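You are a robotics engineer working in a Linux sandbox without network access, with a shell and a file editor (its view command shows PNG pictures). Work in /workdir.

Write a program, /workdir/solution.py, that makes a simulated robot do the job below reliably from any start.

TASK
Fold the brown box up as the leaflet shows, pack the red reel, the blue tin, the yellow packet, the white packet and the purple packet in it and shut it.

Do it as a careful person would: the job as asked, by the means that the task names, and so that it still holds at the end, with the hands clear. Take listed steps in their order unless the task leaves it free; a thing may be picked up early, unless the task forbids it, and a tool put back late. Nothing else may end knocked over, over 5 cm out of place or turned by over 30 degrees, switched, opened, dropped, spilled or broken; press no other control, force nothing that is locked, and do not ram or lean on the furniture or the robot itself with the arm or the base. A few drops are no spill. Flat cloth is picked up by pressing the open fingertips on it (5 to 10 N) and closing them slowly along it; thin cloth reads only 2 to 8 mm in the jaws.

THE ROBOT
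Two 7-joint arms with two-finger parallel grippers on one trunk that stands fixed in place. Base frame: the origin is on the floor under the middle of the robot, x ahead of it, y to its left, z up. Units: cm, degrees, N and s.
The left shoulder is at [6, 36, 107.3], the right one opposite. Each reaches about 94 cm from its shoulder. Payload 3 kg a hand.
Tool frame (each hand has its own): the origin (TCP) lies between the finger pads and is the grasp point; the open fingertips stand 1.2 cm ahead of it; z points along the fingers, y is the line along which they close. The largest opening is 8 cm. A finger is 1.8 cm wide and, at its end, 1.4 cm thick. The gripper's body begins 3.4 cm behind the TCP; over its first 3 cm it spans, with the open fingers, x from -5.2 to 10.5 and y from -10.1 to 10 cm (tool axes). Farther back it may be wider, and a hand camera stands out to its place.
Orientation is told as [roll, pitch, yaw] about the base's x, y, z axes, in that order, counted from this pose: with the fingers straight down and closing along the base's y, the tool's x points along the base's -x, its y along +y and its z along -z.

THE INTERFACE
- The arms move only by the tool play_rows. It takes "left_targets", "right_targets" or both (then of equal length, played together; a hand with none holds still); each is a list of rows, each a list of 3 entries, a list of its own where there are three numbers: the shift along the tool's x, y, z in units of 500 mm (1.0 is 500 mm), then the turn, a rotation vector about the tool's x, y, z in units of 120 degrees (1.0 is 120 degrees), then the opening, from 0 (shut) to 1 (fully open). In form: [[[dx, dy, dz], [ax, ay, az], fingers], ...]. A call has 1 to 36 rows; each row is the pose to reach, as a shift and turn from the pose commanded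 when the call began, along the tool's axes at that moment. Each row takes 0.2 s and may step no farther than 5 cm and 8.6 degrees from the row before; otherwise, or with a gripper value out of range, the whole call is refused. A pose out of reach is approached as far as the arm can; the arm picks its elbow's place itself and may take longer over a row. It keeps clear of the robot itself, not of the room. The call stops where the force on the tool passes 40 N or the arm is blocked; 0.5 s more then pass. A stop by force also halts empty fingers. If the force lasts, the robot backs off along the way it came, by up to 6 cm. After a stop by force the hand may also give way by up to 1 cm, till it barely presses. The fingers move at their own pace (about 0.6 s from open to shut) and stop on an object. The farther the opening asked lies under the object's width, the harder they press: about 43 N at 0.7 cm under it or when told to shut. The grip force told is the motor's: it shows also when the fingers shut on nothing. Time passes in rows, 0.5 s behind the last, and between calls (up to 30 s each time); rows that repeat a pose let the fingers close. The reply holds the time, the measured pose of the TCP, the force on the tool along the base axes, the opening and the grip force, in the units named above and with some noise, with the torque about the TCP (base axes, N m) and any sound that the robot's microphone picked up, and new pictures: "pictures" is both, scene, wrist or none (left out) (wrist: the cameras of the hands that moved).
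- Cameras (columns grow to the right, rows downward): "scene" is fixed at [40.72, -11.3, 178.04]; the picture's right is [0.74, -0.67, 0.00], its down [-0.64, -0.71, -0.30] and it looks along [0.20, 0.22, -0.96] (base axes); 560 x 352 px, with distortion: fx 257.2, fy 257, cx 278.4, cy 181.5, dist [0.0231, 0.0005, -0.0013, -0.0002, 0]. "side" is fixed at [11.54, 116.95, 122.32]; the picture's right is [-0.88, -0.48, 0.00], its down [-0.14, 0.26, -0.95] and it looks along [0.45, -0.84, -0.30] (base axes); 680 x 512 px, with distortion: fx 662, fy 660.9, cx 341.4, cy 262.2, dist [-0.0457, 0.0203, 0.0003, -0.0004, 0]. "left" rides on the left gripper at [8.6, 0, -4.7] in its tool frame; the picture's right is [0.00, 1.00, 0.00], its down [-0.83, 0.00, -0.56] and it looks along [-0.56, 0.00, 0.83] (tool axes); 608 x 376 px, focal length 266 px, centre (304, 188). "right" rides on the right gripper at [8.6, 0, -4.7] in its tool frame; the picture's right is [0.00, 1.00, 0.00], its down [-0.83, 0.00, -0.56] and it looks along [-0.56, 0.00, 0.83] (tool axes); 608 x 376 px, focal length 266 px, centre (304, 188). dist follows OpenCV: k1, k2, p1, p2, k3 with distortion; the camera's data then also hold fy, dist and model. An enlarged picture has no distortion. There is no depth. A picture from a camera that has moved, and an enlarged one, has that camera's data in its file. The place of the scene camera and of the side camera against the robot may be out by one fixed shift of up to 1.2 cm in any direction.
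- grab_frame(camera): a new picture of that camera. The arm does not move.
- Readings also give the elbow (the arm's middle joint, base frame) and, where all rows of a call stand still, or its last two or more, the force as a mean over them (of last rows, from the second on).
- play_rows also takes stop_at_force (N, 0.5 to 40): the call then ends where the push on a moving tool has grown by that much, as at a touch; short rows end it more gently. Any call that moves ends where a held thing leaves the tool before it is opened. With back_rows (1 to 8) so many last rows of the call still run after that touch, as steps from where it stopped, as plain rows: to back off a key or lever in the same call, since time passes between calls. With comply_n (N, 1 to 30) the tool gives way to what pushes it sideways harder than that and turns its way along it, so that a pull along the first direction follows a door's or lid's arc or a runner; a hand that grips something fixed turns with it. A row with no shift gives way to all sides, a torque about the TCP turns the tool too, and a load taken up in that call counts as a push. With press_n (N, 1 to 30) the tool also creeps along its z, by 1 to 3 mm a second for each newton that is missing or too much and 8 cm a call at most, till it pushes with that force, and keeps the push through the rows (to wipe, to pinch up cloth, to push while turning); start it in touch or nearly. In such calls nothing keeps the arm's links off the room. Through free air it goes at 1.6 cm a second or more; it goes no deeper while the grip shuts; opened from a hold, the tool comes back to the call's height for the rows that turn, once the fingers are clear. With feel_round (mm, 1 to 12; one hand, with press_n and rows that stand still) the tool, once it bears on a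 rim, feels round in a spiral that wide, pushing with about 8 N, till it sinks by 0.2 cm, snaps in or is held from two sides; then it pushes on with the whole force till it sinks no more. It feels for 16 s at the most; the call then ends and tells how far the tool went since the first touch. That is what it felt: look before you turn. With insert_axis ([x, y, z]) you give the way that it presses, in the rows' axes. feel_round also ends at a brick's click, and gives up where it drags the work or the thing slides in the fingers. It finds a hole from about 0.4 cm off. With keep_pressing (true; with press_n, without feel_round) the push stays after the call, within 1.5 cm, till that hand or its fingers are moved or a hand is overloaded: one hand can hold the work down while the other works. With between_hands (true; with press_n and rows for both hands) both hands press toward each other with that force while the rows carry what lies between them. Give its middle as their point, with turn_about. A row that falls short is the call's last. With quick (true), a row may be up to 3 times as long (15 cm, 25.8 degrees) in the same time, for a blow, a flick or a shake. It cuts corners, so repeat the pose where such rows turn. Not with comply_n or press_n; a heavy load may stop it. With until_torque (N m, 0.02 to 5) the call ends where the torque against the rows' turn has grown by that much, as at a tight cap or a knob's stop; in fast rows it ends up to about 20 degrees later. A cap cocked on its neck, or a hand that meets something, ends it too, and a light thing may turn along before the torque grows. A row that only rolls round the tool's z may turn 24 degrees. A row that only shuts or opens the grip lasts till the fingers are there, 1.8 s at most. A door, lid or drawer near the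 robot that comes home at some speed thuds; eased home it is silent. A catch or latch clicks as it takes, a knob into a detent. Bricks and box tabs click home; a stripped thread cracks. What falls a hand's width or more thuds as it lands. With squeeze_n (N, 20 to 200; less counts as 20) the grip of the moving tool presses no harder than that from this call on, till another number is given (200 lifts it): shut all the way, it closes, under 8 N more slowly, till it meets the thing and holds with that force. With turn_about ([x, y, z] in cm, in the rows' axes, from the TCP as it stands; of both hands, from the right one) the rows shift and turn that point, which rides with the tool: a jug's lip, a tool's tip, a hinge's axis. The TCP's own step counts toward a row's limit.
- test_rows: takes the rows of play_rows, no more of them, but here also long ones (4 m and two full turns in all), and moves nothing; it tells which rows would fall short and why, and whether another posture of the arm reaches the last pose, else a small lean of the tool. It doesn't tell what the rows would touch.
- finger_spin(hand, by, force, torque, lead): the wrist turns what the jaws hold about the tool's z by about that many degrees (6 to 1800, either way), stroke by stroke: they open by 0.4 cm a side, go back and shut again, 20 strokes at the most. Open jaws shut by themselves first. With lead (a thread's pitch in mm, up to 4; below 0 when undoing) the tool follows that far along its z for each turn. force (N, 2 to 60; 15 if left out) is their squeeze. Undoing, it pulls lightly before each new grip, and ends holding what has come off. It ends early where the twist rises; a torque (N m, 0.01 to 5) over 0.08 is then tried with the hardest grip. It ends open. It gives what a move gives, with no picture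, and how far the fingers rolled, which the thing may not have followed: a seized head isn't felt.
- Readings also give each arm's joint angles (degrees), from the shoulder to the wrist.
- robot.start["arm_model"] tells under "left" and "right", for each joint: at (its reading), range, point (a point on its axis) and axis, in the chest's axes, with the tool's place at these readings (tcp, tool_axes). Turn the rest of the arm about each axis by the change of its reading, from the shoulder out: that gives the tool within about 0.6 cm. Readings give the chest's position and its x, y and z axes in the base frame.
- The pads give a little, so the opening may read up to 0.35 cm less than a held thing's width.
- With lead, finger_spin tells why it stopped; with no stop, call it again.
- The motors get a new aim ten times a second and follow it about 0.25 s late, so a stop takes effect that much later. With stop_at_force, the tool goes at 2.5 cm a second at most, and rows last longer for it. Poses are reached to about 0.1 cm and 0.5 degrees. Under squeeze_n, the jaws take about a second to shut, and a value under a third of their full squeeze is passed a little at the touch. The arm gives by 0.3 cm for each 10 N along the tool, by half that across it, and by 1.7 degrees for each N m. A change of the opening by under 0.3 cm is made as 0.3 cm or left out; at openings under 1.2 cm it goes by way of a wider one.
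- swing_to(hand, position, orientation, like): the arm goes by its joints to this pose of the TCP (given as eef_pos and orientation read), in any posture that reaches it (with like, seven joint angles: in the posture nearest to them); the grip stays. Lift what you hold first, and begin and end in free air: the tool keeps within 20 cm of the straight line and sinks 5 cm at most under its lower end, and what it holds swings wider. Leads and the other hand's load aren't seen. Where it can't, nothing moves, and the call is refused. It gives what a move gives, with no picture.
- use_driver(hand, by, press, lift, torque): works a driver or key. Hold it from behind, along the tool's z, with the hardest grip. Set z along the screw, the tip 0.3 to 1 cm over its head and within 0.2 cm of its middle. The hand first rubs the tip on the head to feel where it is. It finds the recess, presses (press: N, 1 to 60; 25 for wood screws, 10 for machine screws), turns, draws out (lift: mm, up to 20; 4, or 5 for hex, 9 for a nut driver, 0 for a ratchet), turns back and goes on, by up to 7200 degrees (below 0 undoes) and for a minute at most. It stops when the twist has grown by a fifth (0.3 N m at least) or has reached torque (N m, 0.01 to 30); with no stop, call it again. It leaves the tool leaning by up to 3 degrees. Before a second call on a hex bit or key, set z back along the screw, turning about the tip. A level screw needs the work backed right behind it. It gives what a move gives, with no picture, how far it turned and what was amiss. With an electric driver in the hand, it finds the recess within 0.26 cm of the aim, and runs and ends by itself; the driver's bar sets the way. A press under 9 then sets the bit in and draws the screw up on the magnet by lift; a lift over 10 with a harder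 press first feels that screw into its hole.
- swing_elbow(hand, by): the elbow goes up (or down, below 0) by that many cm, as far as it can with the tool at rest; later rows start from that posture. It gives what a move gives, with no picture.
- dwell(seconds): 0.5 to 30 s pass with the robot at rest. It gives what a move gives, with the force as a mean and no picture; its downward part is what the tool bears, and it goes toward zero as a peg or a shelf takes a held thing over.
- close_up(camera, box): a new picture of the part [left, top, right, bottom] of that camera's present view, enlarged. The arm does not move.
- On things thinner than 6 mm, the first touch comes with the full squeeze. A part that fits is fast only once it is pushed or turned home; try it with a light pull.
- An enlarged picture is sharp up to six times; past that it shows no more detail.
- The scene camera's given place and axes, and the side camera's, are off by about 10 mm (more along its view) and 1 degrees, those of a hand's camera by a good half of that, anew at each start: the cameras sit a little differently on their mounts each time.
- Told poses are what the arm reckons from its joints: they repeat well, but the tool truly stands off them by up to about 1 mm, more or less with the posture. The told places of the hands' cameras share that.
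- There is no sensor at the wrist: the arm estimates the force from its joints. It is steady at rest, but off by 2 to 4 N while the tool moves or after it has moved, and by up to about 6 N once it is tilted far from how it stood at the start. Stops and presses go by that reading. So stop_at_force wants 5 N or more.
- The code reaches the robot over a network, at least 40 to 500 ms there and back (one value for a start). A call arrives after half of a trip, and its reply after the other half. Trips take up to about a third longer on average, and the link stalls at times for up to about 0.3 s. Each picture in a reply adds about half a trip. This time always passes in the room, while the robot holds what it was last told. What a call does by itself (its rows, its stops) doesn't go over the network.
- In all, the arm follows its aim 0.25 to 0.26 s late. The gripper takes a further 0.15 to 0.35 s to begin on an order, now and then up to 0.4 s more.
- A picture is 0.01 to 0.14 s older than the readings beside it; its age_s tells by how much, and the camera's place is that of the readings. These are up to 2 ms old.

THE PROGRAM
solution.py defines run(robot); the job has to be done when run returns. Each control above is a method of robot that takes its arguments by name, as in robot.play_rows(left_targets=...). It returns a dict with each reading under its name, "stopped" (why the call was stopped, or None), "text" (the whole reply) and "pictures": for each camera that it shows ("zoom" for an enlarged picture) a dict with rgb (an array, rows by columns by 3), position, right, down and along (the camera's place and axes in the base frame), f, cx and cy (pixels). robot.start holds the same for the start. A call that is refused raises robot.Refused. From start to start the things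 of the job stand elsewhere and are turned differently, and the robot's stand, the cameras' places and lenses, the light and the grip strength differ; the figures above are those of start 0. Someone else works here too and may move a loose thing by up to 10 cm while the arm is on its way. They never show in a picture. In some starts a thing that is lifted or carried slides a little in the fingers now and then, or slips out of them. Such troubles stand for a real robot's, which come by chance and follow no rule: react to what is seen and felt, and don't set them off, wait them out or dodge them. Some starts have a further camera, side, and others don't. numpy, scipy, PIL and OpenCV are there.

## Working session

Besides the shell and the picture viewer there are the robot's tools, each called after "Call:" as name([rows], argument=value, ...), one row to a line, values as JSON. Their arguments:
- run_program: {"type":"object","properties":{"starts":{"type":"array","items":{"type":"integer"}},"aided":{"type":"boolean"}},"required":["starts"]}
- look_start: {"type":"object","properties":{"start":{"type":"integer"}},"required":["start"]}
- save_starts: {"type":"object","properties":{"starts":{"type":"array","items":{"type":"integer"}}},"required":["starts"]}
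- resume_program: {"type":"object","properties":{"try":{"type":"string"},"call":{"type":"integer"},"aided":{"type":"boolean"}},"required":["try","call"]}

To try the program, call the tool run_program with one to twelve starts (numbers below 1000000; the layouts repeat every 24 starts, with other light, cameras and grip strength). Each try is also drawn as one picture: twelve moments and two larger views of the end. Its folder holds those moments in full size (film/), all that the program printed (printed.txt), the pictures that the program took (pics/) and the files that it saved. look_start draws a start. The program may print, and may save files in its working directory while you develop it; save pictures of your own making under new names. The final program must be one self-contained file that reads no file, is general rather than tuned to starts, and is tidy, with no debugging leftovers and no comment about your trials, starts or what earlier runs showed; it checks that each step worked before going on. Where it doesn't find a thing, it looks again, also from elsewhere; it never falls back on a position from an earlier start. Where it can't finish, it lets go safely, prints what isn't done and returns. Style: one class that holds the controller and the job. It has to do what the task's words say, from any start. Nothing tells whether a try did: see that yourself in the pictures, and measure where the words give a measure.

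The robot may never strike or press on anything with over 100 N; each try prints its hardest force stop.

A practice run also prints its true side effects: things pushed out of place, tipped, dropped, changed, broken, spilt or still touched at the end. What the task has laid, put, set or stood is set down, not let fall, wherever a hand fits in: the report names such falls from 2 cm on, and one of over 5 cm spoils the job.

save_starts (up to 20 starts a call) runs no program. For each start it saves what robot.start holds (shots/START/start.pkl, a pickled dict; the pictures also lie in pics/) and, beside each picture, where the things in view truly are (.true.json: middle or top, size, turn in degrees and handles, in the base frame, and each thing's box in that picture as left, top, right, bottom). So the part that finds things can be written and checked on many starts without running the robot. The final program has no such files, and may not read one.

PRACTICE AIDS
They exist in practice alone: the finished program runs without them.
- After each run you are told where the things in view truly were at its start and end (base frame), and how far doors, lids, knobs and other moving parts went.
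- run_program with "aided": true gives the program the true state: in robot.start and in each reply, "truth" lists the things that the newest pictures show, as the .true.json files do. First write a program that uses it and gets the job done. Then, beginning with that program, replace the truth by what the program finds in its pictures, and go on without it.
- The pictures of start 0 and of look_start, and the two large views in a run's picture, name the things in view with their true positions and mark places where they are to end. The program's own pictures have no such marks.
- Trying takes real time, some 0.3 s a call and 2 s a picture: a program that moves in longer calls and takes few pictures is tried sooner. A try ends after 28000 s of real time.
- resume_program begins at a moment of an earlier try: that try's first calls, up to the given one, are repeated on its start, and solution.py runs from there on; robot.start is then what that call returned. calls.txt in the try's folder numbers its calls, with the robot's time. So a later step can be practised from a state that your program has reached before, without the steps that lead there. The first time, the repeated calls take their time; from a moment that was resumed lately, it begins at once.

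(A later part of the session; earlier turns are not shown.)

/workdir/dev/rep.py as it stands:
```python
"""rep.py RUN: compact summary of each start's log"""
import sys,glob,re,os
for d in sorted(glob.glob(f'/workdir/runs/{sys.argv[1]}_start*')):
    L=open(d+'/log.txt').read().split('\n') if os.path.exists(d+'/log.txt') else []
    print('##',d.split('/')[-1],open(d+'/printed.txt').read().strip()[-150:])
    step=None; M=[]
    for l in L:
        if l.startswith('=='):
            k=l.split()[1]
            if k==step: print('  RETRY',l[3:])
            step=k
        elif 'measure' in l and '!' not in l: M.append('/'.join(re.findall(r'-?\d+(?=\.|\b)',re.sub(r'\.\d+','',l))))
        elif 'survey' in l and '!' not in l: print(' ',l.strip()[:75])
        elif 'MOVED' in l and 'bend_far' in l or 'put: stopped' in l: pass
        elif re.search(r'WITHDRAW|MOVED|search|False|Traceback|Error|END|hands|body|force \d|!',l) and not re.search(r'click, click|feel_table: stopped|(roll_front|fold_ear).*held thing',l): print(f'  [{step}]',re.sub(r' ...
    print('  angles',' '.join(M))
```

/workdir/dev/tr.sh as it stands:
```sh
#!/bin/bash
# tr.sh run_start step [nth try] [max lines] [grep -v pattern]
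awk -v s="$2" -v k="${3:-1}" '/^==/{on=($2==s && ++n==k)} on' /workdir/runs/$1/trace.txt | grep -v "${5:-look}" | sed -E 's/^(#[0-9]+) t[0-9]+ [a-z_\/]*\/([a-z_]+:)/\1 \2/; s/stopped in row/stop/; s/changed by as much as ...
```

```bash
cd /workdir && python3 dev/rep.py 077 | grep -v "force 3[4-7]\|survey \[\|search "; cat runs/077*/swings.txt | sort -rn | head -6; cat runs/077*/swings.txt | wc -l
```

```text
## 077_start48 lution.py", line 866, in under
    return area[row, column]
           ~~~~^^^^^^^^^^^^^
IndexError: index 95 is out of bounds for axis 0 with size 95
  [None] FAULTS ! {np.str_('blue tin'), np.str_('purple packet')} {'shut the box': 8, 'fold the front': 8}
  [8] #190 WITHDRAW injected ['attempt', 'f', 'fold', 'roll_front', 'go2']
  RETRY 8 fold the front (call 194, t 476)
  [14] #345 WITHDRAW the thing slipped out of the fingers ['bring', 'put2', 'put', 'go2', 'go', 'move']
  [14] #362 MOVED brown box [50.5, 2.0, 74.1] -> [23.8, 26.3, 10.3] in pack/bring/pick
  [14] #362 MOVED yellow packet [45.3, 5.0, 75.2] -> [24.5, 14.8, 0.9] in pack/bring/pick
  [14] #362 MOVED purple packet [61.2, -40.6, 77.5] -> [53.8, 4.9, 81.5] in pack/bring/pick
  [14] #362 ! pack/bring/pick: heard: thud
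  [14] DROP ! purple packet at -3.4,-2.8 -> [-3.3 -2.9  0.9] 96.0 0
  [14] #364 WITHDRAW dropped ['pack', 'bring', 'pick', 'drop']
  [14] #401 WITHDRAW the box can't be made out ['pack', 'look', 'look']
  [14] #421 ! pack/bring/put/grip: heard: thud
  [14] #425 ! pack/look/look/travel: left hand out of reach: row 3 (row 3: the arm would meet the robot's body; short by 0.7 cm and 0.0 degrees)
  [14] #425 WITHDRAW a pose is out of reach ['pack', 'look', 'look', 'travel', 'move']
  [14] Traceback (most recent call last):
  [14] IndexError: index 95 is out of bounds for axis 0 with size 95
  angles 88/85 84 84/81 80/82 92 96 56/50 92/89 92/96 88/94 76/77 36
## 077_start49 lution.py", line 866, in under
    return area[row, column]
           ~~~~^^^^^^^^^^^^^
IndexError: index 95 is out of bounds for axis 0 with size 95
  [None] FAULTS ! {np.str_('blue tin'), np.str_('yellow packet')} {'shut the box': 7, 'fold the far wing': 9}
  [8] #193 ! roll_front/latch_front: stopped in row 7 (left hand): passed its limit at 41 N
  [9] #239 WITHDRAW injected ['attempt', 'f', 'fold', 'fold_wing', 'crease', 'go2']
  RETRY 9 fold the far wing (call 243, t 674)
  [13] DROP ! yellow packet at -4.1,-3.6 -> [-4.1 -3.6  1.2] 59.0 0
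  [13] #325 WITHDRAW dropped ['pack', 'bring', 'put2', 'put', 'drop']
  [13] #326 ! pack/withdraw/withdraw: stopped in row 12 (left hand): changed by as much as was asked
  [13] #364 pack yellow packet False [ 50.36   4.86 269.45] [50.4, 5.3, 77.5] 89.0 47
  [13] #379 ! pack/bring/slide: stopped in row 3 (left hand): changed by as much as was asked
  [13] #383 slide yellow packet False [55.07 -4.   74.  ] [50.3, 5.5, 77.5] 89.0 47
  [13] #399 WITHDRAW the yellow packet isn't where it was ['pack', 'bring', 'pick']
  [13] #419 ! pack/bring/slide: stopped in row 3 (left hand): changed by as much as was asked
  [13] #423 slide yellow packet False [55.09 -4.01 74.  ] [50.5, 5.9, 77.5] 89.0 47
  [13] #440 WITHDRAW the yellow packet isn't where it was ['pack', 'bring', 'pick']
  [17] DROP ! blue tin at -3.3,0.5 -> [-2.6 -0.4  3.1] 119.0 3
  [17] #554 WITHDRAW dropped ['pack', 'bring', 'put2', 'put', 'drop']
  [17] #555 ! pack/withdraw/withdraw: stopped in row 14 (left hand): changed by as much as was asked
  [17] Traceback (most recent call last):
  [17] IndexError: index 95 is out of bounds for axis 0 with size 95
  angles 88/86 84 84/85 84/84 92 92 92/89 96/95 96/98 92/95 72/79 36
## 077_start51 lution.py", line 866, in under
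    return area[row, column]
           ~~~~^^^^^^^^^^^^^
IndexError: index 95 is out of bounds for axis 0 with size 95
  [None] FAULTS ! {np.str_('purple packet'), np.str_('white packet')} {'shut the box': 7, 'fold the far wing': 13}
  [3] #97 ! fold_side/crease: stopped in row 29 (right hand): passed its limit at 40 N
  [3] #100 WITHDRAW a hand was stopped ['fold', 'fold_side', 'crease', 'go2', 'go', 'move']
  RETRY 3 fold the near side (call 104, t 238)
  [9] #279 ! fold_wing/crease: stopped in row 16 (left hand): passed its limit at 40 N
  [9] #282 WITHDRAW a hand was stopped ['fold', 'fold_wing', 'crease', 'go2', 'go', 'move']
  RETRY 9 fold the far wing (call 286, t 669)
  [14] DROP ! purple packet at -3.4,3.8 -> [-3.4  3.8  1.1] -110.0 0
  [14] #396 WITHDRAW dropped ['pack', 'bring', 'put2', 'put', 'drop']
  [14] Traceback (most recent call last):
  [14] IndexError: index 95 is out of bounds for axis 0 with size 95
  angles 84/85 24 84 84/84 84/83 96 92 96/89 32/37 92/94 92/94 76/79 36
## 077_start53 lution.py", line 866, in under
    return area[row, column]
           ~~~~^^^^^^^^^^^^^
IndexError: index 95 is out of bounds for axis 0 with size 95
  [None] FAULTS ! {np.str_('white packet'), np.str_('red reel')} {'shut the box': 6, 'fold the far wing': 9}
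  [3] #86 ! fold_side/crease: stopped in row 7 (right hand): passed its limit at 43 N
  [3] #89 WITHDRAW a hand was stopped ['fold', 'fold_side', 'crease', 'go2', 'go', 'move']
  [3] #91 ! withdraw/withdraw/lift: left hand out of reach: row 4 (row 4: the arm would meet the other arm; short by 0.6 cm and 0.0 degrees)
  RETRY 3 fold the near side (call 93, t 213)
  [9] #262 WITHDRAW injected ['attempt', 'f', 'fold', 'fold_wing', 'crease', 'go2']
  RETRY 9 fold the far wing (call 266, t 620)
  [15] DROP ! white packet at 4.7,-4.3 -> [ 5.  -4.2  4.6] -126.0 34
  [15] #396 WITHDRAW dropped ['pack', 'bring', 'put2', 'put', 'drop']
  [15] #399 ! pack/withdraw/withdraw: stopped in row 5 (right hand): changed by as much as was asked
  [15] Traceback (most recent call last):
  [15] IndexError: index 95 is out of bounds for axis 0 with size 95
  angles 88/85 72 84 84/84 84/84 92 100 92/89 96/95 96/97 112/94 72/78 36
## 077_start56 Stopped, as a hand was stopped. Not done: shut the box, push the box onto the table.
  [None] FAULTS ! {np.str_('yellow packet'), np.str_('purple packet')} {'shut the box': 7, 'fold the front': 8}
  [8] #180 WITHDRAW injected ['attempt', 'f', 'fold', 'roll_front', 'go2']
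  RETRY 8 fold the front (call 184, t 440)
  [13] DROP ! yellow packet at -0.6,-3.9 -> [-0.5 -3.7  1.1] 123.0 0
  [13] #328 WITHDRAW dropped ['pack', 'bring', 'put2', 'put', 'drop']
  [13] #329 ! pack/withdraw/withdraw: stopped in row 14 (left hand): changed by as much as was asked
  [13] #346 ! pack/bring/slide: stopped in row 4 (left hand): changed by as much as was asked
  [13] #356 WITHDRAW the thing slipped out of the fingers ['bring', 'put2', 'put', 'go2', 'go', 'move']
  [13] #357 ! pack/withdraw/withdraw: stopped in row 12 (left hand): changed by as much as was asked
  [14] DROP ! purple packet at 5.1,2.7 -> [5.  2.8 2.1] -52.0 14
  [14] #407 WITHDRAW dropped ['pack', 'bring', 'put2', 'put', 'drop']
  [14] #410 ! pack/withdraw/withdraw: stopped in row 14 (right hand): changed by as much as was asked
  [14] #423 ! pack/bring/slide: stopped in row 13 (left hand): changed by as much as was asked
  [18] #586 WITHDRAW injected ['attempt', 'f', 'fold', 'shut', 'go2']
  RETRY 18 shut the box (call 590, t 1344)
  [18] #609 ! shut: stopped in row 26 (left hand): passed its limit at 42 N
  [18] #612 WITHDRAW a hand was stopped ['f', 'fold', 'shut', 'go2', 'go', 'move']
  RETRY 18 shut the box (call 616, t 1403)
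  [18] #634 ! shut: stopped in row 6 (right hand): passed its limit at 42 N
  [18] #637 WITHDRAW a hand was stopped ['f', 'fold', 'shut', 'go2', 'go', 'move']
  RETRY 18 shut the box (call 641, t 1455)
  [18] #660 ! shut: stopped in row 27 (left hand): passed its limit at 42 N
  [18] #663 WITHDRAW a hand was stopped ['f', 'fold', 'shut', 'go2', 'go', 'move']
  [18] END call 669 t 1523
  angles 88/85 80 84/86 80/85 88 92 56/50 92/89 96/95 92/94 72/78 36 52/45 64/51 64/51
## 077_start59 Stopped, as a hand was stopped. Not done: shut the box, push the box onto the table.
  [None] FAULTS ! {np.str_('white packet'), np.str_('yellow packet')} {'shut the box': 7, 'fold the back': 10}
  [7] #153 ! fold_ear: stopped in row 5 (left hand): passed its limit at 40 N
  [7] #156 WITHDRAW a hand was stopped ['f', 'fold', 'fold_ear', 'go2', 'go', 'move']
  RETRY 7 fold the near back ear (call 160, t 388)
  [12] #296 WITHDRAW injected ['attempt', 'f', 'fold', 'raise_back', 'grip', 'go2']
  RETRY 12 fold the back (call 300, t 772)
  [13] DROP ! yellow packet at 5.6,1.7 -> [5.8 1.5 1.2] 103.0 0
  [13] #338 WITHDRAW dropped ['pack', 'bring', 'put2', 'put', 'drop']
  [13] #339 ! pack/withdraw/withdraw: stopped in row 9 (left hand): changed by as much as was asked
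  [15] DROP ! white packet at 1.3,3.0 -> [1.4 3.1 1.1] 112.0 0
  [15] #411 WITHDRAW dropped ['pack', 'bring', 'put2', 'put', 'drop']
  [15] #414 ! pack/withdraw/withdraw: stopped in row 13 (right hand): changed by as much as was asked
  [15] #437 ! pack/bring/pick: stopped in row 17 (left hand): changed by as much as was asked
  [15] #437 WITHDRAW something is in the way of the white packet ['pack', 'bring', 'pick']
  [18] #501 WITHDRAW injected ['attempt', 'f', 'fold', 'shut', 'go2']
  RETRY 18 shut the box (call 505, t 1256)
  [18] #525 ! shut: stopped in row 26 (left hand): passed its limit at 42 N
  [18] #528 WITHDRAW a hand was stopped ['f', 'fold', 'shut', 'go2', 'go', 'move']
  RETRY 18 shut the box (call 532, t 1322)
  [18] #551 ! shut: stopped in row 26 (left hand): passed its limit at 43 N
  [18] #554 WITHDRAW a hand was stopped ['f', 'fold', 'shut', 'go2', 'go', 'move']
  RETRY 18 shut the box (call 558, t 1387)
  [18] #577 ! shut: stopped in row 26 (left hand): passed its limit at 44 N
  [18] #580 WITHDRAW a hand was stopped ['f', 'fold', 'shut', 'go2', 'go', 'move']
  [18] END call 586 t 1462
  angles 88/85 84 84/83 84/83 100 8 92 92/89 92/97 88/93 76/79 40 40 56/42 8/82 64/52
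33.2 sink -0.0 #314 l fold_wing/crease/travel/spread_elbow [-71. -39. 138. 115.] [ 29.  42.  48. 110.]
31.4 sink -0.0 #294 l fold_wing/crease/travel/spread_elbow [-70. -37. 138. 117.] [ 27.  41.  49. 112.]
16.9 sink 0.0 #337 l slide/home_in/travel/spread_elbow [-108.  -20.  134.  111.] [-30.  32.  67. 110.]
13.7 sink 13.2 #3 r survey/survey/park/spread_elbow [  1. -10. -28. 137.] [-133.   29.  109.  135.]
13.4 sink 12.9 #586 r park/spread_elbow [ -6. -10. -21. 136.] [-133.   29.  109.  135.]
13.4 sink 12.9 #3 r survey/survey/park/spread_elbow [ -6. -10. -21. 136.] [-133.   29.  109.  135.]
107
```

```bash
cd /workdir
W=150 dev/tr.sh 077_start56 18 1 30 | tail -n 7;  W=150 dev/tr.sh 077_start56 18 2 16; grep -A4 "== 18" runs/077_start56/log.txt | grep -E "look|measure" | head -4 | cut -c1-150; W=150 dev/tr.sh 077_start51 3 1 6 | tail -n 4; W=150 dev/tr.sh 077_start53 3 1 7 | tail -n 4; grep -n "" solution.py | sed -n '/def shut/,/self.lift("left", "right", height=14/p' | grep "self\.\(go\|move\|travel\)" | cut -c1-60
```

```text
#584 t1330 shut:1214 L(-0.1,-9.6,14.4) F0,1,-1 w4.9 e46 rSi=91
#585 t1334 shut:1215 L(-0.1,-7.6,8.6) F2,-1,0 w4.9 e42 BaWa=88 Li=70 LiFl=102
#586 t1337 shut:1217 L(-0.0,-7.8,6.6) F-1,1,0 w4.9 e41 R(0.1,3.5,6.7) F0,2,-1 w6.0 e7 B50.2,-1.3,74.1,-178,0 Li=81
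#587 grip:1347 L(-0.1,-7.9,6.5) F0,1,-1 w7.9 e42 
#588 lift:1348 L(-0.0,-7.8,10.9) F0,4,-2 w7.9 e43 B50.1,-1.3,74.1,-178,0 LiFl=93 rBaEa=94
#589 grip:1347 R(0.1,3.4,6.7) F0,-1,-1 w8.0 e7 lBaEa=93
#590 lift:1348 R(0.1,3.5,10.8) F-1,0,-2 w8.0 e6 B50.1,-1.2,74.1,-178,0 BaWa=84 Li=65 LiFl=79
== 18 shut the box
#597 t1358 travel:321 L(-0.0,-11.2,11.1) F0,4,0 w4.9 e45 R(0.0,31.7,11.1) F2,-1,-1 w6.0 e58 
#598 swing:382 R(-0.0,31.6,11.1) F2,0,-2 w6.0 e31 
#599 t1362 travel:328 L(-0.1,-11.2,4.5) F0,4,0 w4.9 e43 R(0.1,31.7,4.9) F0,0,-1 w6.0 e34 
#600 t1363 shut:1204 L(-0.0,-9.6,4.5) F1,3,-2 w4.9 e42 rBaEa=92
#601 t1366 shut:1206 R(0.0,15.7,6.3) F2,-1,-2 w6.0 e39 BaWa=45
#602 t1371 shut:1207 R(0.1,7.0,6.6) F1,1,-2 w6.0 e19 B50.1,-1.2,74.1,-177,0 BaWa=87 Li=66
#603 t1374 shut:1213 R(0.1,4.0,7.5) F1,1,-1 w6.0 e14 B50.2,-1.2,74.1,-177,0 BaWa=90 Li=67
#604 t1377 shut:1214 L(-0.0,-9.6,14.5) F2,1,1 w4.9 e46 BaWa=89 Li=69
#605 t1382 shut:1215 L(-0.0,-7.5,8.7) F0,1,0 w4.9 e43 BaWa=86 Li=73 LiFl=96
#606 t1384 shut:1217 L(0.0,-7.7,6.6) F1,4,1 w4.9 e42 R(0.1,3.5,6.7) F1,1,0 w6.0 e7 B50.2,-1.6,74.1,-178,0 Li=83 LiFl=93
#607 t1386 shut:1218 L(0.0,-11.7,8.5) F1,4,-2 w4.9 e45 lBaEa=91
#608 t1389 shut:1219 R(-0.1,2.7,6.0) F3,6,16 w6.0 e5 B50.4,-1.3,74.1,-177,0 BaWa=90 Li=86
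#609 t1394 shut:1221 L(-0.1,-5.9,7.1) F1,0,6 w4.9 e41 B50.5,-1.2,74.1,-177,0  ! stop 26 (left hand): passed its limit at 42 N 
#613 grip:1347 L(-0.1,-6.0,7.2) F1,2,0 w7.9 e41 B50.3,-1.1,74.1,-176,0 
#614 lift:1348 L(-0.0,-6.0,10.9) F1,3,0 w7.9 e43 
  #596 t1354 look [ 50.14  -1.2  182.36] n[261, 261] [50.1, -1.2, 74.1] -178.0 0 BaWa=84 lBaEa=93 lSi=91 Li=45 LiFl=79 rBaEa=93
   measure lid 52 45.3
  #622 t1413 look [ 50.11  -1.13 182.65] n[238, 238] [50.1, -1.2, 74.1] -177.0 0 BaWa=86 Li=51 LiFl=79
   measure lid 64 51.4
#95 travel:328 L(17.9,-0.0,3.1) F0,0,0 w3.2 e32 R(-4.4,1.0,1.0) F0,2,1 w7.8 e52 
#96 t223 crease:1026 R(-4.5,1.0,0.3) F6,5,23 w7.8 e53 
#97 t230 crease:1027 L(13.3,0.0,3.5) F1,1,-2 w3.2 e31 B51.2,2.4,74.7,177,3 rSi=46 ! stop 29 (right hand): passed its limit at 40 N 
#101 grip:1347 L(13.3,0.1,3.5) F2,0,-1 w6.2 e31 B51.2,2.3,74.6,177,2 
#84 t195 crease:1026 R(-4.4,1.0,0.4) F7,4,24 w8.0 e53 
#85 t203 crease:1027 L(8.0,0.1,3.2) F6,0,0 w3.0 e28 B50.3,2.3,74.1,-179,0 rBaEa=-5 rSi=130
#86 t205 crease:1028 L(7.3,0.1,2.9) F3,-2,5 w2.9 e29 B50.7,2.3,74.1,-179,0 rFrEa=-5 rSi=136 ! stop 7 (right hand): passed its limit at 43 N 
#90 grip:1347 L(7.4,0.2,3.0) F2,-2,4 w5.9 e29 B51.1,2.2,74.1,-179,0 rFrEa=-1 rSi=130
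1203:        self.travel(left=in_front(-10.5, 5), right=bene
1204:        self.go("left", in_front(-8.8, 5), step=0.4)
1206:            self.go("right", beneath(15, 7), step=1.5)
1207:            self.go("right", *(on_lid(wall, 62, 3) for 
1209:            self.go("right", beneath(22, 5.5), beneath(
1211:            self.go("right", on_lid(90, 5, 4.5), on_lid
1213:        self.go("right", on_lid(90, 68, 6), step=0.4, h
1214:        self.go("left", in_front(-13, 5.5), in_front(-1
1215:        self.go("left", in_front(-9.8, 10.2), in_front(
1217:        self.move({"left": [in_front(-7, 7.1)], "right"
1218:        self.go("left", in_front(-11, 9), step=0.6)
1219:        self.go("right", on_lid(90, 84, 6.3), on_lid(90
1221:        self.go("left", in_front(-6.7, 9, HEEL), in_fro
```

```bash
cd /workdir && wc -l dev/src/*.py && cat dev/build.py && cat dev/x_fault.py && cat dev/src/10_head.py dev/src/20_motion.py
```

```text
  218 dev/src/10_head.py
  172 dev/src/20_motion.py
  226 dev/src/30_vision.py
   91 dev/src/35_items.py
  258 dev/src/40_layout.py
  258 dev/src/50_fold.py
  111 dev/src/60_pack.py
  103 dev/src/90_job.py
 1437 total
#!/usr/bin/env python3
"""build.py [final | key=value ...]: first= last= trace=a,b dump=0 guard=0 resume=run:index extra=file"""
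import sys,glob,zlib,base64,pickle
src=''.join(open(f).read() for f in sorted(glob.glob('/workdir/dev/src/*.py')))
if 'final' not in sys.argv:
    o=dict(a.split('=') for a in sys.argv[1:]); state=None; first=int(o.get('first',0))
    if 'resume' in o:
        r,i=o['resume'].split(':'); raw=open(f'/workdir/runs/{r}/state{int(i):02d}.pkl','rb').read(); n,first,_=pickle.loads(raw); print('resume',r,'call',n); state=base64.b64encode(zlib.compress(raw)).decode()
    src+=open('/workdir/dev/wrap.py').read()+f"FIRST,LAST,TRACE,DUMP,GUARD={first},{o.get('last')},{[t for t in o.get('trace','').split(',') if t]},{o.get('dump',1)},{o.get('guard',0)}\nSTATE={state!r}\n"
    if 'extra' in o: src+=open(o['extra']).read()
open('/workdir/solution.py','w').write(src); compile(src,'solution.py','exec')

def MAIN(d):
    rng=np.random.default_rng(int(abs(d.T['brown box']['centre'][0]*1000+d.T['brown box']['centre'][1]*10)))
    drops=set(rng.choice(list(ITEMS),2,replace=False)); aborts={'shut the box':int(rng.integers(4,11))}
    aborts[str(rng.choice(['fold the front','fold the back','fold the far wing']))]=int(rng.integers(6,14))
    log('  FAULTS !',drops,aborts); go=d.go; put=d.put; cnt={}
    def go2(h,*p,**k):
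        w=where()
        if d.step in aborts and not any(x in w for x in('look','lay_out','withdraw')):
            cnt[d.step]=cnt.get(d.step,0)+1
            if cnt[d.step]==aborts[d.step]: raise RuntimeError('injected')
        return go(h,*p,**k)
    def put2(name,h):
        if name not in drops: return put(name,h)
        drops.discard(name); check=d.check_grip
        def drop(n,hh):
            d.check_grip=check; x,y=rng.uniform((-6,-4.5),(6,4.5)); A=d.box_axes().T@d.goal[h][1]
            go(h,d.pose((x,y,7.5),turn(Z,rng.uniform(-40,40))@A)); d.grip(h,8); d.wait(1); t=d.T[name]; log(f'  DROP ! {name} at {x:.1f},{y:.1f} ->',d.to_box(t['centre']).round(1),t['yaw'],t['tilt']); raise RuntimeError('dropped')
        d.check_grip=drop; put(name,h)
    d.go=go2; d.put=put2; d.work()
"""Folds the mailer box, packs five small things into it and shuts it.

Lengths are in cm and angles in degrees. The box frame has its origin on the table under the
middle of the box's floor, +y toward the lid and +x toward the robot once the blank is laid out.
A pose is a tuple (TCP position, tool axes, opening) in the base frame; None in a waypoint keeps
that entry as it is.
"""
from contextlib import suppress
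from functools import partial

import cv2
import numpy as np
from scipy import ndimage
from scipy.optimize import least_squares
from scipy.spatial.transform import Rotation

X, Y, Z = np.eye(3)
DOWN = np.diag([-1.0, 1.0, -1.0])
HANDS = {"left": 1, "right": -1}

# Points of the tool: between the fingertips, their edge away from the camera, and toward it.
TIP, TOE, HEEL = (0, 0, 1.2), (-0.9, 0, 1.2), (0.9, 0, 1.2)
FINGER = 1.18

# Colours as (log red/green, log blue/green): the table's own, the others relative to it.
TABLE = (-0.18, -0.2)
CARD = (0.38, -0.12)

# Things to pack: colour, length, width, height, round.
ITEMS = {
    "yellow packet": ((0.37, -1.0), 7.0, 3.8, 1.8, False),
    "purple packet": ((0.48, 0.65), 7.8, 3.4, 1.8, False),
    "white packet": ((0.21, 0.13), 6.4, 5.0, 1.7, False),
    "red reel": ((1.0, 0.15), 5.2, 5.2, 1.9, True),
    "blue tin": ((-0.1, 0.55), 5.3, 5.3, 1.9, True),
}

# Where each thing goes in the box, and along which axis the fingers close on it there.
SLOTS = {
    "yellow packet": ((5.1, -2.8), X),
    "purple packet": ((-5.3, -2.8), X),
    "white packet": ((0, -1.7), Y),
    "red reel": ((-4.2, 4.2), X),
    "blue tin": ((4.2, 4.2), X),
}

THICK = 0.3
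MIDDLE = (0, 7.4, 0)
# The working place of the box: its floor's middle lies this far in from the edge, at this y.
INSET, LATERAL = 4.0, 2.0
CELL = 0.25
# The length of a row that ends in a touch.
PRESSING = 0.18


def vec(*values):
    return np.array(values, float)


def unit(v):
    return np.asarray(v, float) / np.linalg.norm(v)


def sin(angle):
    return np.sin(np.radians(angle))


def cos(angle):
    return np.cos(np.radians(angle))


def wrap(angle, period=360):
    return (angle + period / 2) % period - period / 2


def heading(v):
    return np.degrees(np.arctan2(v[1], v[0]))


def level(angle):
    return vec(cos(angle), sin(angle), 0)


def raised(out, angle):
    """The level direction `out`, swung up by an angle."""
    return cos(angle) * out + sin(angle) * Z


def sweep(start, end, step=8):
    return np.linspace(start, end, int(abs(end - start) / step) + 2)[1:]


def turn(axis, angle):
    return Rotation.from_rotvec(unit(axis) * angle, degrees=True).as_matrix()


def aim(camera, lean=0, toward=None):
    """Tool axes with the fingers down, the camera on the given side and the wrist leaning."""
    x = unit(camera)
    upright = np.column_stack([x, np.cross(x, Z), -Z])
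    return turn(np.cross(Z, x if toward is None else toward), lean) @ upright


def attitude(hand, axes):
    """Tool axes as (lean about x, lean about y, yaw), the yaw within that hand's range."""
    axis = np.cross(Z, -axes[:, 2])
    size = max(np.linalg.norm(axis), 1e-9)
    lean = axis / size * np.degrees(np.arctan2(size, -axes[2, 2]))
    upright = Rotation.from_rotvec(-lean, degrees=True).as_matrix() @ axes @ DOWN
    middle = -75 * HANDS[hand]
    return vec(*lean[:2], middle + wrap(heading(upright[:, 0]) - middle))


def blend(hand, start, end, share):
    """The pose part of the way between two poses."""
    first, last = attitude(hand, start[1]), attitude(hand, end[1])
    *lean, yaw = first + share * (last - first)
    axes = Rotation.from_rotvec([*lean, 0], degrees=True).as_matrix() @ turn(Z, yaw) @ DOWN
    return start[0] + share * (end[0] - start[0]), axes, start[2] + share * (end[2] - start[2])


def largest(mask):
    """The largest connected part of a mask."""
    labels, _ = ndimage.label(mask)
    return mask & (labels == np.bincount(labels[mask], minlength=1).argmax())


def blank_panels():
    """The blank's panels as name: (parent, hinge point, direction from the hinge, outline)."""
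    def across(*rows):
        return [(x, y) for x, y in rows] + [(-x, y) for x, y in rows[::-1]]

    panels = {
        "floor": (None, None, None, across((10.15, -8.65), (10.15, 8.65))),
        "front": ("floor", (0, -8.65), -Y, across((10.3, -8.65), (10.3, -13.96))),
        "rim": ("front", (0, -13.96), -Y, across((9.9, -13.96), (9.9, -14.63))),
        "inner": ("rim", (0, -14.63), -Y, across((9.9, -14.63), (9.55, -19.7))),
        "back": ("floor", (0, 8.65), Y, across((10.15, 8.65), (10.15, 13.95))),
        "lid": ("back", (0, 13.95), Y, across((9.75, 13.95), (9.75, 30.25))),
        "flap": ("lid", (0, 30.25), Y, across((9.25, 30.25), (8.05, 34.8))),
    }
    side = [(10.15, -8.35), (15.45, -8.35), (15.45, 8.35), (10.15, 8.35)]
    ear = [(10.45, 8.31), (15.25, 8.31), (15.25, 12.4), (14.25, 14.25), (10.45, 14.25)]
    tab = [(4.0, -19.7), (7.2, -19.7), (7.2, -20.0), (4.0, -20.0)]
    wing = [(9.75, 14.7), (10.5, 14.85), (11.5, 15.45), (12.4, 16.4), (13.4, 18.0),
            (14.2, 19.6), (14.2, 27.95), (9.75, 29.65)]
    for end, sx in (("near", 1), ("far", -1)):
        panels[f"{end} side"] = ("floor", (10.15 * sx, 0), sx * X, np.array(side) * (sx, 1))
        panels[f"{end} tab"] = ("inner", (0, -19.7), -Y, np.array(tab) * (sx, 1))
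        panels[f"{end} wing"] = ("lid", (9.7 * sx, 0), sx * X, np.array(wing) * (sx, 1))
        for wall, sy in (("front", -1), ("back", 1)):
            panels[f"{end} {wall} ear"] = (f"{end} side", (0, 8.31 * sy), sy * Y,
                                           np.array(ear) * (sx, sy))
    return panels


PANELS = blank_panels()


def solids(angles):
    """The corners of each panel in the box frame, with its hinges at the given angles."""
    frames, corners = {}, {}
    for name, (parent, hinge, out, outline) in PANELS.items():
        axes, origin = frames.get(parent, (np.eye(3), np.zeros(3)))
        if angles.get(name):
            pivot = vec(*hinge, THICK / 2)
            fold = turn(np.cross(out, Z), angles[name])
            axes, origin = axes @ fold, origin + axes @ (pivot - fold @ pivot)
        frames[name] = axes, origin
        flat = np.array([(x, y, z) for z in (0, THICK) for x, y in outline])
        corners[name] = flat @ axes.T + origin
    return corners


class BoxPacker:
    """The controller and the job."""

    def __init__(self, robot):
        self.robot = robot
        self.reading = robot.start
        self.arms = robot.start["arm_model"]
        self.heard = ""
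        self.carrying = None
        self.goal = {hand: (*self.measured(hand), robot.start[f"{hand}_width"]) for hand in HANDS}
        self.mounts = {camera: np.zeros(6) for camera in ("scene", *HANDS)}
        self.tints = {camera: vec(*TABLE) for camera in self.mounts}
        self.table = None
        self.edge = None
        self.ground = None
        self.leaflet = None
        self.box = None
        self.angles = {}
        self.unfinished = None
        self.items = {}

    # ---------------------------------------------------------------- frames

    def box_axes(self):
        return turn(Z, self.box[2])

    def to_base(self, points, box=None):
        x, y, yaw = self.box if box is None else box
        return np.asarray(points) @ turn(Z, yaw).T + (x, y, self.table)

    def to_box(self, points):
        return (np.asarray(points) - (*self.box[:2], self.table)) @ self.box_axes()

    def overhang(self, y):
        """The x of the table's edge in the box frame, at that y."""
        return (self.edge - self.box[0] + y * sin(self.box[2])) / cos(self.box[2])

    def pose(self, point, axes, opening=None, at=TIP):
        """The pose that puts the tool's point `at` on a point of the box frame."""
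        return self.to_base(np.asarray(point) - axes @ at), self.box_axes() @ axes, opening

    def measured(self, hand):
        angles = Rotation.from_euler("xyz", self.reading[f"{hand}_orientation"], degrees=True)
        return vec(*self.reading[f"{hand}_eef_pos"]), angles.as_matrix() @ DOWN

    # ---------------------------------------------------------------- moving

    def call(self, control, **arguments):
        reply = getattr(self.robot, control)(**arguments)
        self.reading = {**self.reading, **reply}
        self.heard += reply["text"]
        return reply

    def wait(self, seconds):
        self.call("dwell", seconds=seconds)

    def plan_rows(self, paths, step):
        """Splits the hands' waypoints into rows, which slow down toward the last waypoint."""
        now, rows = {hand: self.goal[hand] for hand in paths}, []
        count = max(map(len, paths.values()))
        for index in range(count):
            aims = {hand: tuple(old if new is None else new
                                for new, old in zip(path[min(index, len(path) - 1)], now[hand]))
                    for hand, path in paths.items()}
            way = max(np.linalg.norm(aims[h][0] - now[h][0]) for h in paths)
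            twist = max(np.linalg.norm(attitude(h, aims[h][1]) - attitude(h, now[h][1]))
                        for h in paths)
            parts = max(1, int(np.ceil(max(way / step, twist / 7.5) - 1e-6)))
            tail = [0.0]
            if index == count - 1 and way / parts > 1:
                for stride in (0.25, 0.55, 1.0, 1.6, 2.4):
                    if stride < way / parts and tail[-1] * way + stride < way - 0.3:
                        tail.append(tail[-1] + stride / way)
            steady = np.linspace(0, 1 - tail[-1], int(np.ceil(parts * (1 - tail[-1]))) + 1)
            for share in (*steady[1:-1], *(1 - np.array(tail[::-1]))):
                rows.append({hand: blend(hand, now[hand], aims[hand], share) for hand in paths})
            now = aims
        return rows

    def take_stand(self, *hands):
        """Counts further moves from where the hands really are."""
        for hand in hands:
            self.goal[hand] = (*self.measured(hand), self.goal[hand][2])

    def relative(self, hand, pose):
        """A pose as a row of play_rows."""
        position, axes, _ = self.goal[hand]
        twist = Rotation.from_matrix(axes.T @ pose[1]).as_rotvec(degrees=True)
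        return [((pose[0] - position) @ axes / 50).tolist(), (twist / 120).tolist(),
                float(np.clip(pose[2] / 8, 0, 1))]

    def move(self, paths, step=3.0, hold=0, partly=False, **options):
        """Takes the hands through their waypoints together, and tells if it ended early.

        It may do so at a touch that was asked for, or with `partly` at the end of the arm's reach.
        """
        rows = self.plan_rows(paths, step)
        rows += rows[-1:] * hold
        for first in range(0, len(rows), 36):
            batch = rows[first:first + 36]
            targets = {f"{hand}_targets": [self.relative(hand, row[hand]) for row in batch]
                       for hand in paths}
            reply = self.call("play_rows", **targets, **options)
            self.goal.update(batch[-1])
            short = "out of reach" in reply["text"] or "robot's body" in reply["text"]
            if not (short or reply["stopped"]):
                continue
            self.take_stand(*(HANDS if "commanded pose" in reply["text"] else paths))
            if "held thing" in reply["text"] and not short:
                if self.carrying:
                    raise RuntimeError("the thing slipped out of the fingers")
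                for hand in paths:
                    self.goal[hand] = (*self.measured(hand), reply[f"{hand}_width"])
                return self.move({hand: [rows[-1][hand]] for hand in paths}, step, hold, **options)
            if not (partly if short else "stop_at_force" in options):
                raise RuntimeError("a pose is out of reach" if short else "a hand was stopped")
            return True
        return False

    def go(self, hand, *poses, **options):
        return self.move({hand: poses}, **options)

    def grip(self, hand, opening, **options):
        self.go(hand, (None, None, opening), hold=4, **options)

    def above(self, pose, height=12):
        """The pose, lifted so that its TCP is at least that high over the table."""
        return vec(*pose[0][:2], max(pose[0][2], self.table + height)), pose[1], pose[2]

    def lift(self, *hands, height=12, step=3.0):
        self.move({hand: [self.above(self.goal[hand], height)] for hand in hands}, step)

    def travel(self, height=12, **poses):
        """Takes the hands up, round by their own sides, and down to the poses."""
        paths = {}
        for hand, pose in poses.items():
            far = np.linalg.norm((pose[0] - self.goal[hand][0])[:2]) > 8
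            clear = max(height, 26 * (far and self.angles.get("back", 0) % 90 > 0))
            start, end = self.above(self.goal[hand], clear), self.above(pose, clear)
            middle, side = blend(hand, start, end, 0.5), HANDS[hand]
            if np.linalg.norm(attitude(hand, start[1]) - attitude(hand, end[1])) > 40:
                middle[0][1] += side * np.clip(17 - side * (middle[0][1] - self.box[1]), 0, 13)
            paths[hand] = [start, middle, end]
            if self.elbow_angle(hand, self.reading[f"{hand}_joint angles"]) < -10:
                self.go(hand, start)
                self.spread_elbow(hand)
        short = self.move(paths, step=4, partly=True)
        for hand in poses:
            if short:
                self.swing(hand, paths[hand][-1])
            else:
                self.spread_elbow(hand)
        if short or any(pose[0][2] < self.goal[hand][0][2] - 0.1 for hand, pose in poses.items()):
            self.move({hand: [pose] for hand, pose in poses.items()})

    # ---------------------------------------------------------------- the arms' posture

    def shoulder(self, hand):
        return np.add(self.reading["chest position"], self.arms[hand]["point"][0])

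    def linkage(self, hand, joints):
        """The TCP, the tool's axes and the joints' places at the given joint angles."""
        arm = self.arms[hand]
        axes, origin, points = np.eye(3), vec(*self.reading["chest position"]), []
        for axis, point, change in zip(arm["axis"], np.array(arm["point"]),
                                       np.subtract(joints, arm["at"])):
            points.append(axes @ point + origin)
            bend = turn(axis, change)
            axes, origin = axes @ bend, origin + axes @ (point - bend @ point)
        return axes @ arm["tcp"] + origin, axes @ np.transpose(arm["tool_axes"]), points

    def elbow_angle(self, hand, joints):
        """How far the elbow is swung outward from straight up."""
        _, shoulder, _, elbow, wrist, *_ = self.linkage(hand, joints)[2]
        along, upper = unit(wrist - shoulder), elbow - shoulder
        left = unit(np.cross(Z, along))
        return HANDS[hand] * heading((upper @ np.cross(along, left), upper @ left))

    def posture(self, hand, pose):
        """Joint angles for a pose, with the elbow outward and so clear of the other arm.

        The shoulder has two ways to one posture. The one that reaches farther forward is taken,
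        unless the tool would stray far on the way to it.
        """
        joints = self.reading[f"{hand}_joint angles"]
        low, high = np.transpose(self.arms[hand]["range"])
        line = np.linspace(self.measured(hand)[0], pose[0], 7)

        def misses(trial):
            tcp, tool, _ = self.linkage(hand, trial)
            twist = Rotation.from_matrix(tool @ pose[1].T).as_rotvec(degrees=True)
            return [*(tcp - pose[0]), *(twist / 2), (self.elbow_angle(hand, trial) - 30) / 10]

        def straying(target):
            way = [self.linkage(hand, trial)[0] for trial in np.linspace(joints, target, 7)]
            return np.linalg.norm(way - line, axis=1).max()

        def solve(seed, lowest):
            return least_squares(misses, np.clip(seed, lowest + 6, high - 6),
                                 bounds=(lowest + 5, high - 5), max_nfev=40)

        forward = solve([-80, 35, 90, joints[3], -45, *joints[5:]], low * (np.arange(7) != 1))
        return min(forward, solve(joints, low),
                   key=lambda option: (option.cost > 1, max(straying(option.x), 15))).x

    def swing(self, hand, pose):
        orientation = Rotation.from_matrix(pose[1] @ DOWN).as_euler("xyz", degrees=True)
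        self.call("swing_to", hand=hand, position=pose[0].tolist(),
                  orientation=orientation.tolist(), like=self.posture(hand, pose).tolist())
        self.take_stand(hand)

    def spread_elbow(self, hand):
        joints = self.reading[f"{hand}_joint angles"]
        if not (12 < self.elbow_angle(hand, joints) < 55 and joints[1] > 0):
            with suppress(self.robot.Refused):
                self.swing(hand, self.goal[hand])
```

```bash
cd /workdir && cat dev/src/60_pack.py dev/src/90_job.py
```

```text
    # ---------------------------------------------------------------- packing

    def span(self, name):
        """The thing's size between the fingers."""
        return ITEMS[name][1 if SLOTS[name][1] is Y else 2]

    def inside(self, name):
        """Whether a thing lies between the box's walls."""
        return np.all(np.abs(self.to_box(vec(*self.items[name][:2], 0))[:2]) < (10, 8.6))

    def packed(self, name):
        """Whether a thing lies in the box, clear of where the wings and the flap go."""
        grid = self.grid(-16, 16, -16, 16, 0.2)
        points = self.to_base(np.dstack([grid, np.zeros(grid.shape[:2])]))[..., :2]
        under = grid[self.covers(name, self.items[name], points)]
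        return self.inside(name) and np.all((under > (-9.1, -7.2)) & (under < (9.1, 8.1)))

    def grasp(self, name, hand, place):
        """The pose in which the hand holds a thing that lies on the table or in the box."""
        natural, inside = 180 - 50 * HANDS[hand], self.inside(name)
        if ITEMS[name][4]:
            cameras = [self.box[2] - 90] if inside else natural + np.arange(-75, 76, 15)
        else:
            camera = place[2] + (90 if SLOTS[name][1] is Y else 0)
            cameras = [natural + wrap(camera - natural, 180)]
        others = [self.items[other][:2] for other in self.items if other != name]

        def crowding(camera):
            fingers = [place[:2] + 4.5 * level(camera + k)[:2] for k in (90, -90)]
            gap = min((np.linalg.norm(f - o) for f in fingers for o in others), default=9)
            return abs(camera - natural) + 100 * max(7 - gap, 0)

        height = self.table + 0.85 + TIP[2] + THICK * inside
        return (vec(*place[:2], height), aim(level(min(cameras, key=crowding))),
                min(self.span(name) + (1 if inside else 2.4), 8))

    def pick(self, name, hand):
        inside = self.inside(name)
        if not self.home_in(name, hand, partial(self.grasp, name, hand), THICK * inside):
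            raise RuntimeError(f"the {name} isn't where it was")
        pose = self.grasp(name, hand, self.items[name])
        self.go(hand, self.above(pose, 7.5 if inside else 4))
        if self.go(hand, pose, step=0.3, stop_at_force=8):
            raise RuntimeError(f"something is in the way of the {name}")
        self.go(hand, (None, None, 0), hold=7, squeeze_n=20)
        self.carrying = hand
        self.lift(hand, height=4.6, step=1)
        self.check_grip(name, hand)

    def check_grip(self, name, hand):
        if abs(self.reading[f"{hand}_width"] - self.span(name) + 0.1) > 0.6:
            raise RuntimeError(f"the {name} isn't in the fingers")

    def put(self, name, hand):
        """Carries a thing low over the table and round the lid, and sets it down in its slot."""
        slot, closing = SLOTS[name]
        axes, lane = aim(HANDS[hand] * (X if closing is Y else -Y)), aim(-X)
        x, y, _ = self.to_box(self.goal[hand][0])
        if y > 4 and not self.inside(name):
            way = [self.pose(point, lane) for point in ((min(x, -10), max(y, 30), 3.4),
                                                        (-17.5, 26, 7.5), (-17.5, 4, 7.5),
                                                        (-11, -4, 7.5))]
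        elif y < -24:
            way = [self.pose((np.clip(x, -12, -2), -22, 3.4), axes),
                   self.pose((np.clip(slot[0], -12, -2), -15, 7.5), axes)]
        else:
            way = [self.above(self.goal[hand], 8.7)]
        self.go(hand, *way, self.pose((*slot, 7.5), axes), step=2.5)
        self.check_grip(name, hand)
        self.go(hand, self.pose((*slot, THICK + 3.3), axes), step=1.5)
        self.go(hand, self.pose((*slot, THICK + 0.8), axes), step=0.3, stop_at_force=6)
        self.carrying = None
        self.grip(hand, self.span(name) + 0.7)
        self.lift(hand, step=1.5)
        self.items[name] = vec(*self.to_base((*slot, 0))[:2], self.box[2] + 90)

    def way_in(self, name):
        """The way to where the fingers fit round a thing that has fallen into the box."""
        spot = self.to_base((*(SLOTS[name][0] if ITEMS[name][4] else (0, 3.5)), 0))[:2]
        start = self.items[name][:2]
        return np.linspace(start, spot, 4) + np.clip((self.box[:2] - start) / 7, -0.8, 0.8)

    def bring(self, name):
        """Slides a thing to where it can be gripped, picks it up and puts it into its slot."""
        if self.inside(name):
            self.park("right")
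            self.slide(name, "left", partial(self.way_in, name), THICK)
        else:
            self.stow(name, np.zeros(self.grid(cell=1).shape[:2], bool))
        hand = self.hand_for(name)
        self.park(*(set(HANDS) - {hand}))
        self.pick(name, hand)
        self.put(name, hand)

    def pack(self, name):
        """Packs a thing. If it gets away, it is looked for and fetched again."""
        for _ in range(5):
            try:
                self.bring(name)
                self.look()
                seen = self.refine_item(name, self.snap("left", "scene"), 4, THICK)
                if seen and self.packed(name):
                    return
            except RuntimeError:
                self.withdraw()
            meant = self.inside(name)
            self.search_item(name)
            if meant and self.packed(name):
                return
        raise RuntimeError(f"the {name} isn't in the box")

    # ---------------------------------------------------------------- the job

    def withdraw(self):
        """Sets down what is carried, lets go and takes both hands up."""
        for hand in HANDS:
            position, width = self.goal[hand][0], self.reading[f"{hand}_width"]
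            with suppress(RuntimeError):
                if self.carrying == hand and width > 2:
                    self.go(hand, (vec(*position[:2], self.table + 2), None, None), step=0.5,
                            stop_at_force=6)
            with suppress(RuntimeError):
                self.grip(hand, min(width + (1 if self.carrying == hand else 3), 8))
                self.lift(hand, step=1.5)
                self.take_stand(hand)
        self.carrying = None

    def fold(self, name, action, rest):
        """Folds a panel, and checks that it comes to rest at the angle that it should."""
        if self.unfinished == name:
            self.angles[name] = self.measure(name, self.look(), rest[name])
        self.unfinished = name
        if not self.angles.get("back"):
            self.lay_out()
        action(name)
        before = dict(self.angles)
        self.angles.update(rest)
        if self.measure(name, self.look(), rest[name] + 16) < rest[name] - 11:
            self.angles = before
            raise RuntimeError(f"the {name} doesn't stay folded")
        self.unfinished = None

    def clear_table(self):
        self.lay_out()
        for name in self.by_nearness():
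            self.stow(name, self.work_area())
        self.look()

    def push_on(self, _):
        """Pushes the box wholly onto the table, and presses its lid home once more."""
        def beside(x):
            return self.pose((x, 0, 2.5), aim(X), 8, TOE)

        def on_lid(height):
            return self.pose((0, -6.7, height), aim(-Y, 20), 8, HEEL)

        if self.overhang(0) < 9:
            self.travel(left=beside(12))
            self.go("left", beside(3), step=0.5, hold=1)
            self.go("left", beside(5))
            self.lift("left")
            self.box[0] += 7.3
            self.look()
        self.travel(left=on_lid(9))
        self.go("left", on_lid(5.7), step=PRESSING, hold=2)
        self.wait(4)
        self.lift("left", step=0.5)

    def steps(self):
        tray = dict.fromkeys([n for n in PANELS if n.endswith(("side", "front ear"))]
                             + ["front", "rim", "inner"], 90)
        closed = dict.fromkeys(("back", "lid", "flap"), 90)
        folds = [(name, self.fold_side, {name: 88}) for name in ("far side", "near side")]
        folds += [(name, self.fold_ear, {name: 84 if "front" in name else 98})
                  for name in ("far front ear", "near front ear", "far back ear", "near back ear")]
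        folds += [("front", self.roll_front, tray)]
        folds += [(name, self.fold_wing, {name: 97}) for name in ("far wing", "near wing")]
        folds += [("flap", self.fold_flap, {"flap": 79}),
                  ("back", self.raise_back, {"back": 42, "lid": 3})]
        return ([("find the blank and the things", self.survey),
                 ("lay the blank out", self.clear_table)]
                + [(f"fold the {fold[0]}", partial(self.fold, *fold)) for fold in folds]
                + [(f"pack the {name}", partial(self.pack, name)) for name in SLOTS]
                + [(words, partial(self.fold, "lid", action, closed))
                   for words, action in (("shut the box", self.shut),
                                         ("push the box onto the table", self.push_on))])

    def attempt(self, step, times=4):
        """Does a step, and after a mishap lets go and does it again."""
        for left in reversed(range(times)):
            try:
                return step()
            except (RuntimeError, self.robot.Refused):
                self.withdraw()
                if not left:
                    raise

    def work(self):
        steps = self.steps()
        for index, (_, step) in enumerate(steps):
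            try:
                self.attempt(step)
            except (RuntimeError, self.robot.Refused) as trouble:
                with suppress(RuntimeError, self.robot.Refused):
                    self.park(*HANDS)
                undone = ", ".join(name for name, _ in steps[index:])
                print(f"Stopped, as {trouble}. Not done: {undone}.")
                return
        print("The box is folded, packed and shut.")


def run(robot):
    BoxPacker(robot).work()
```

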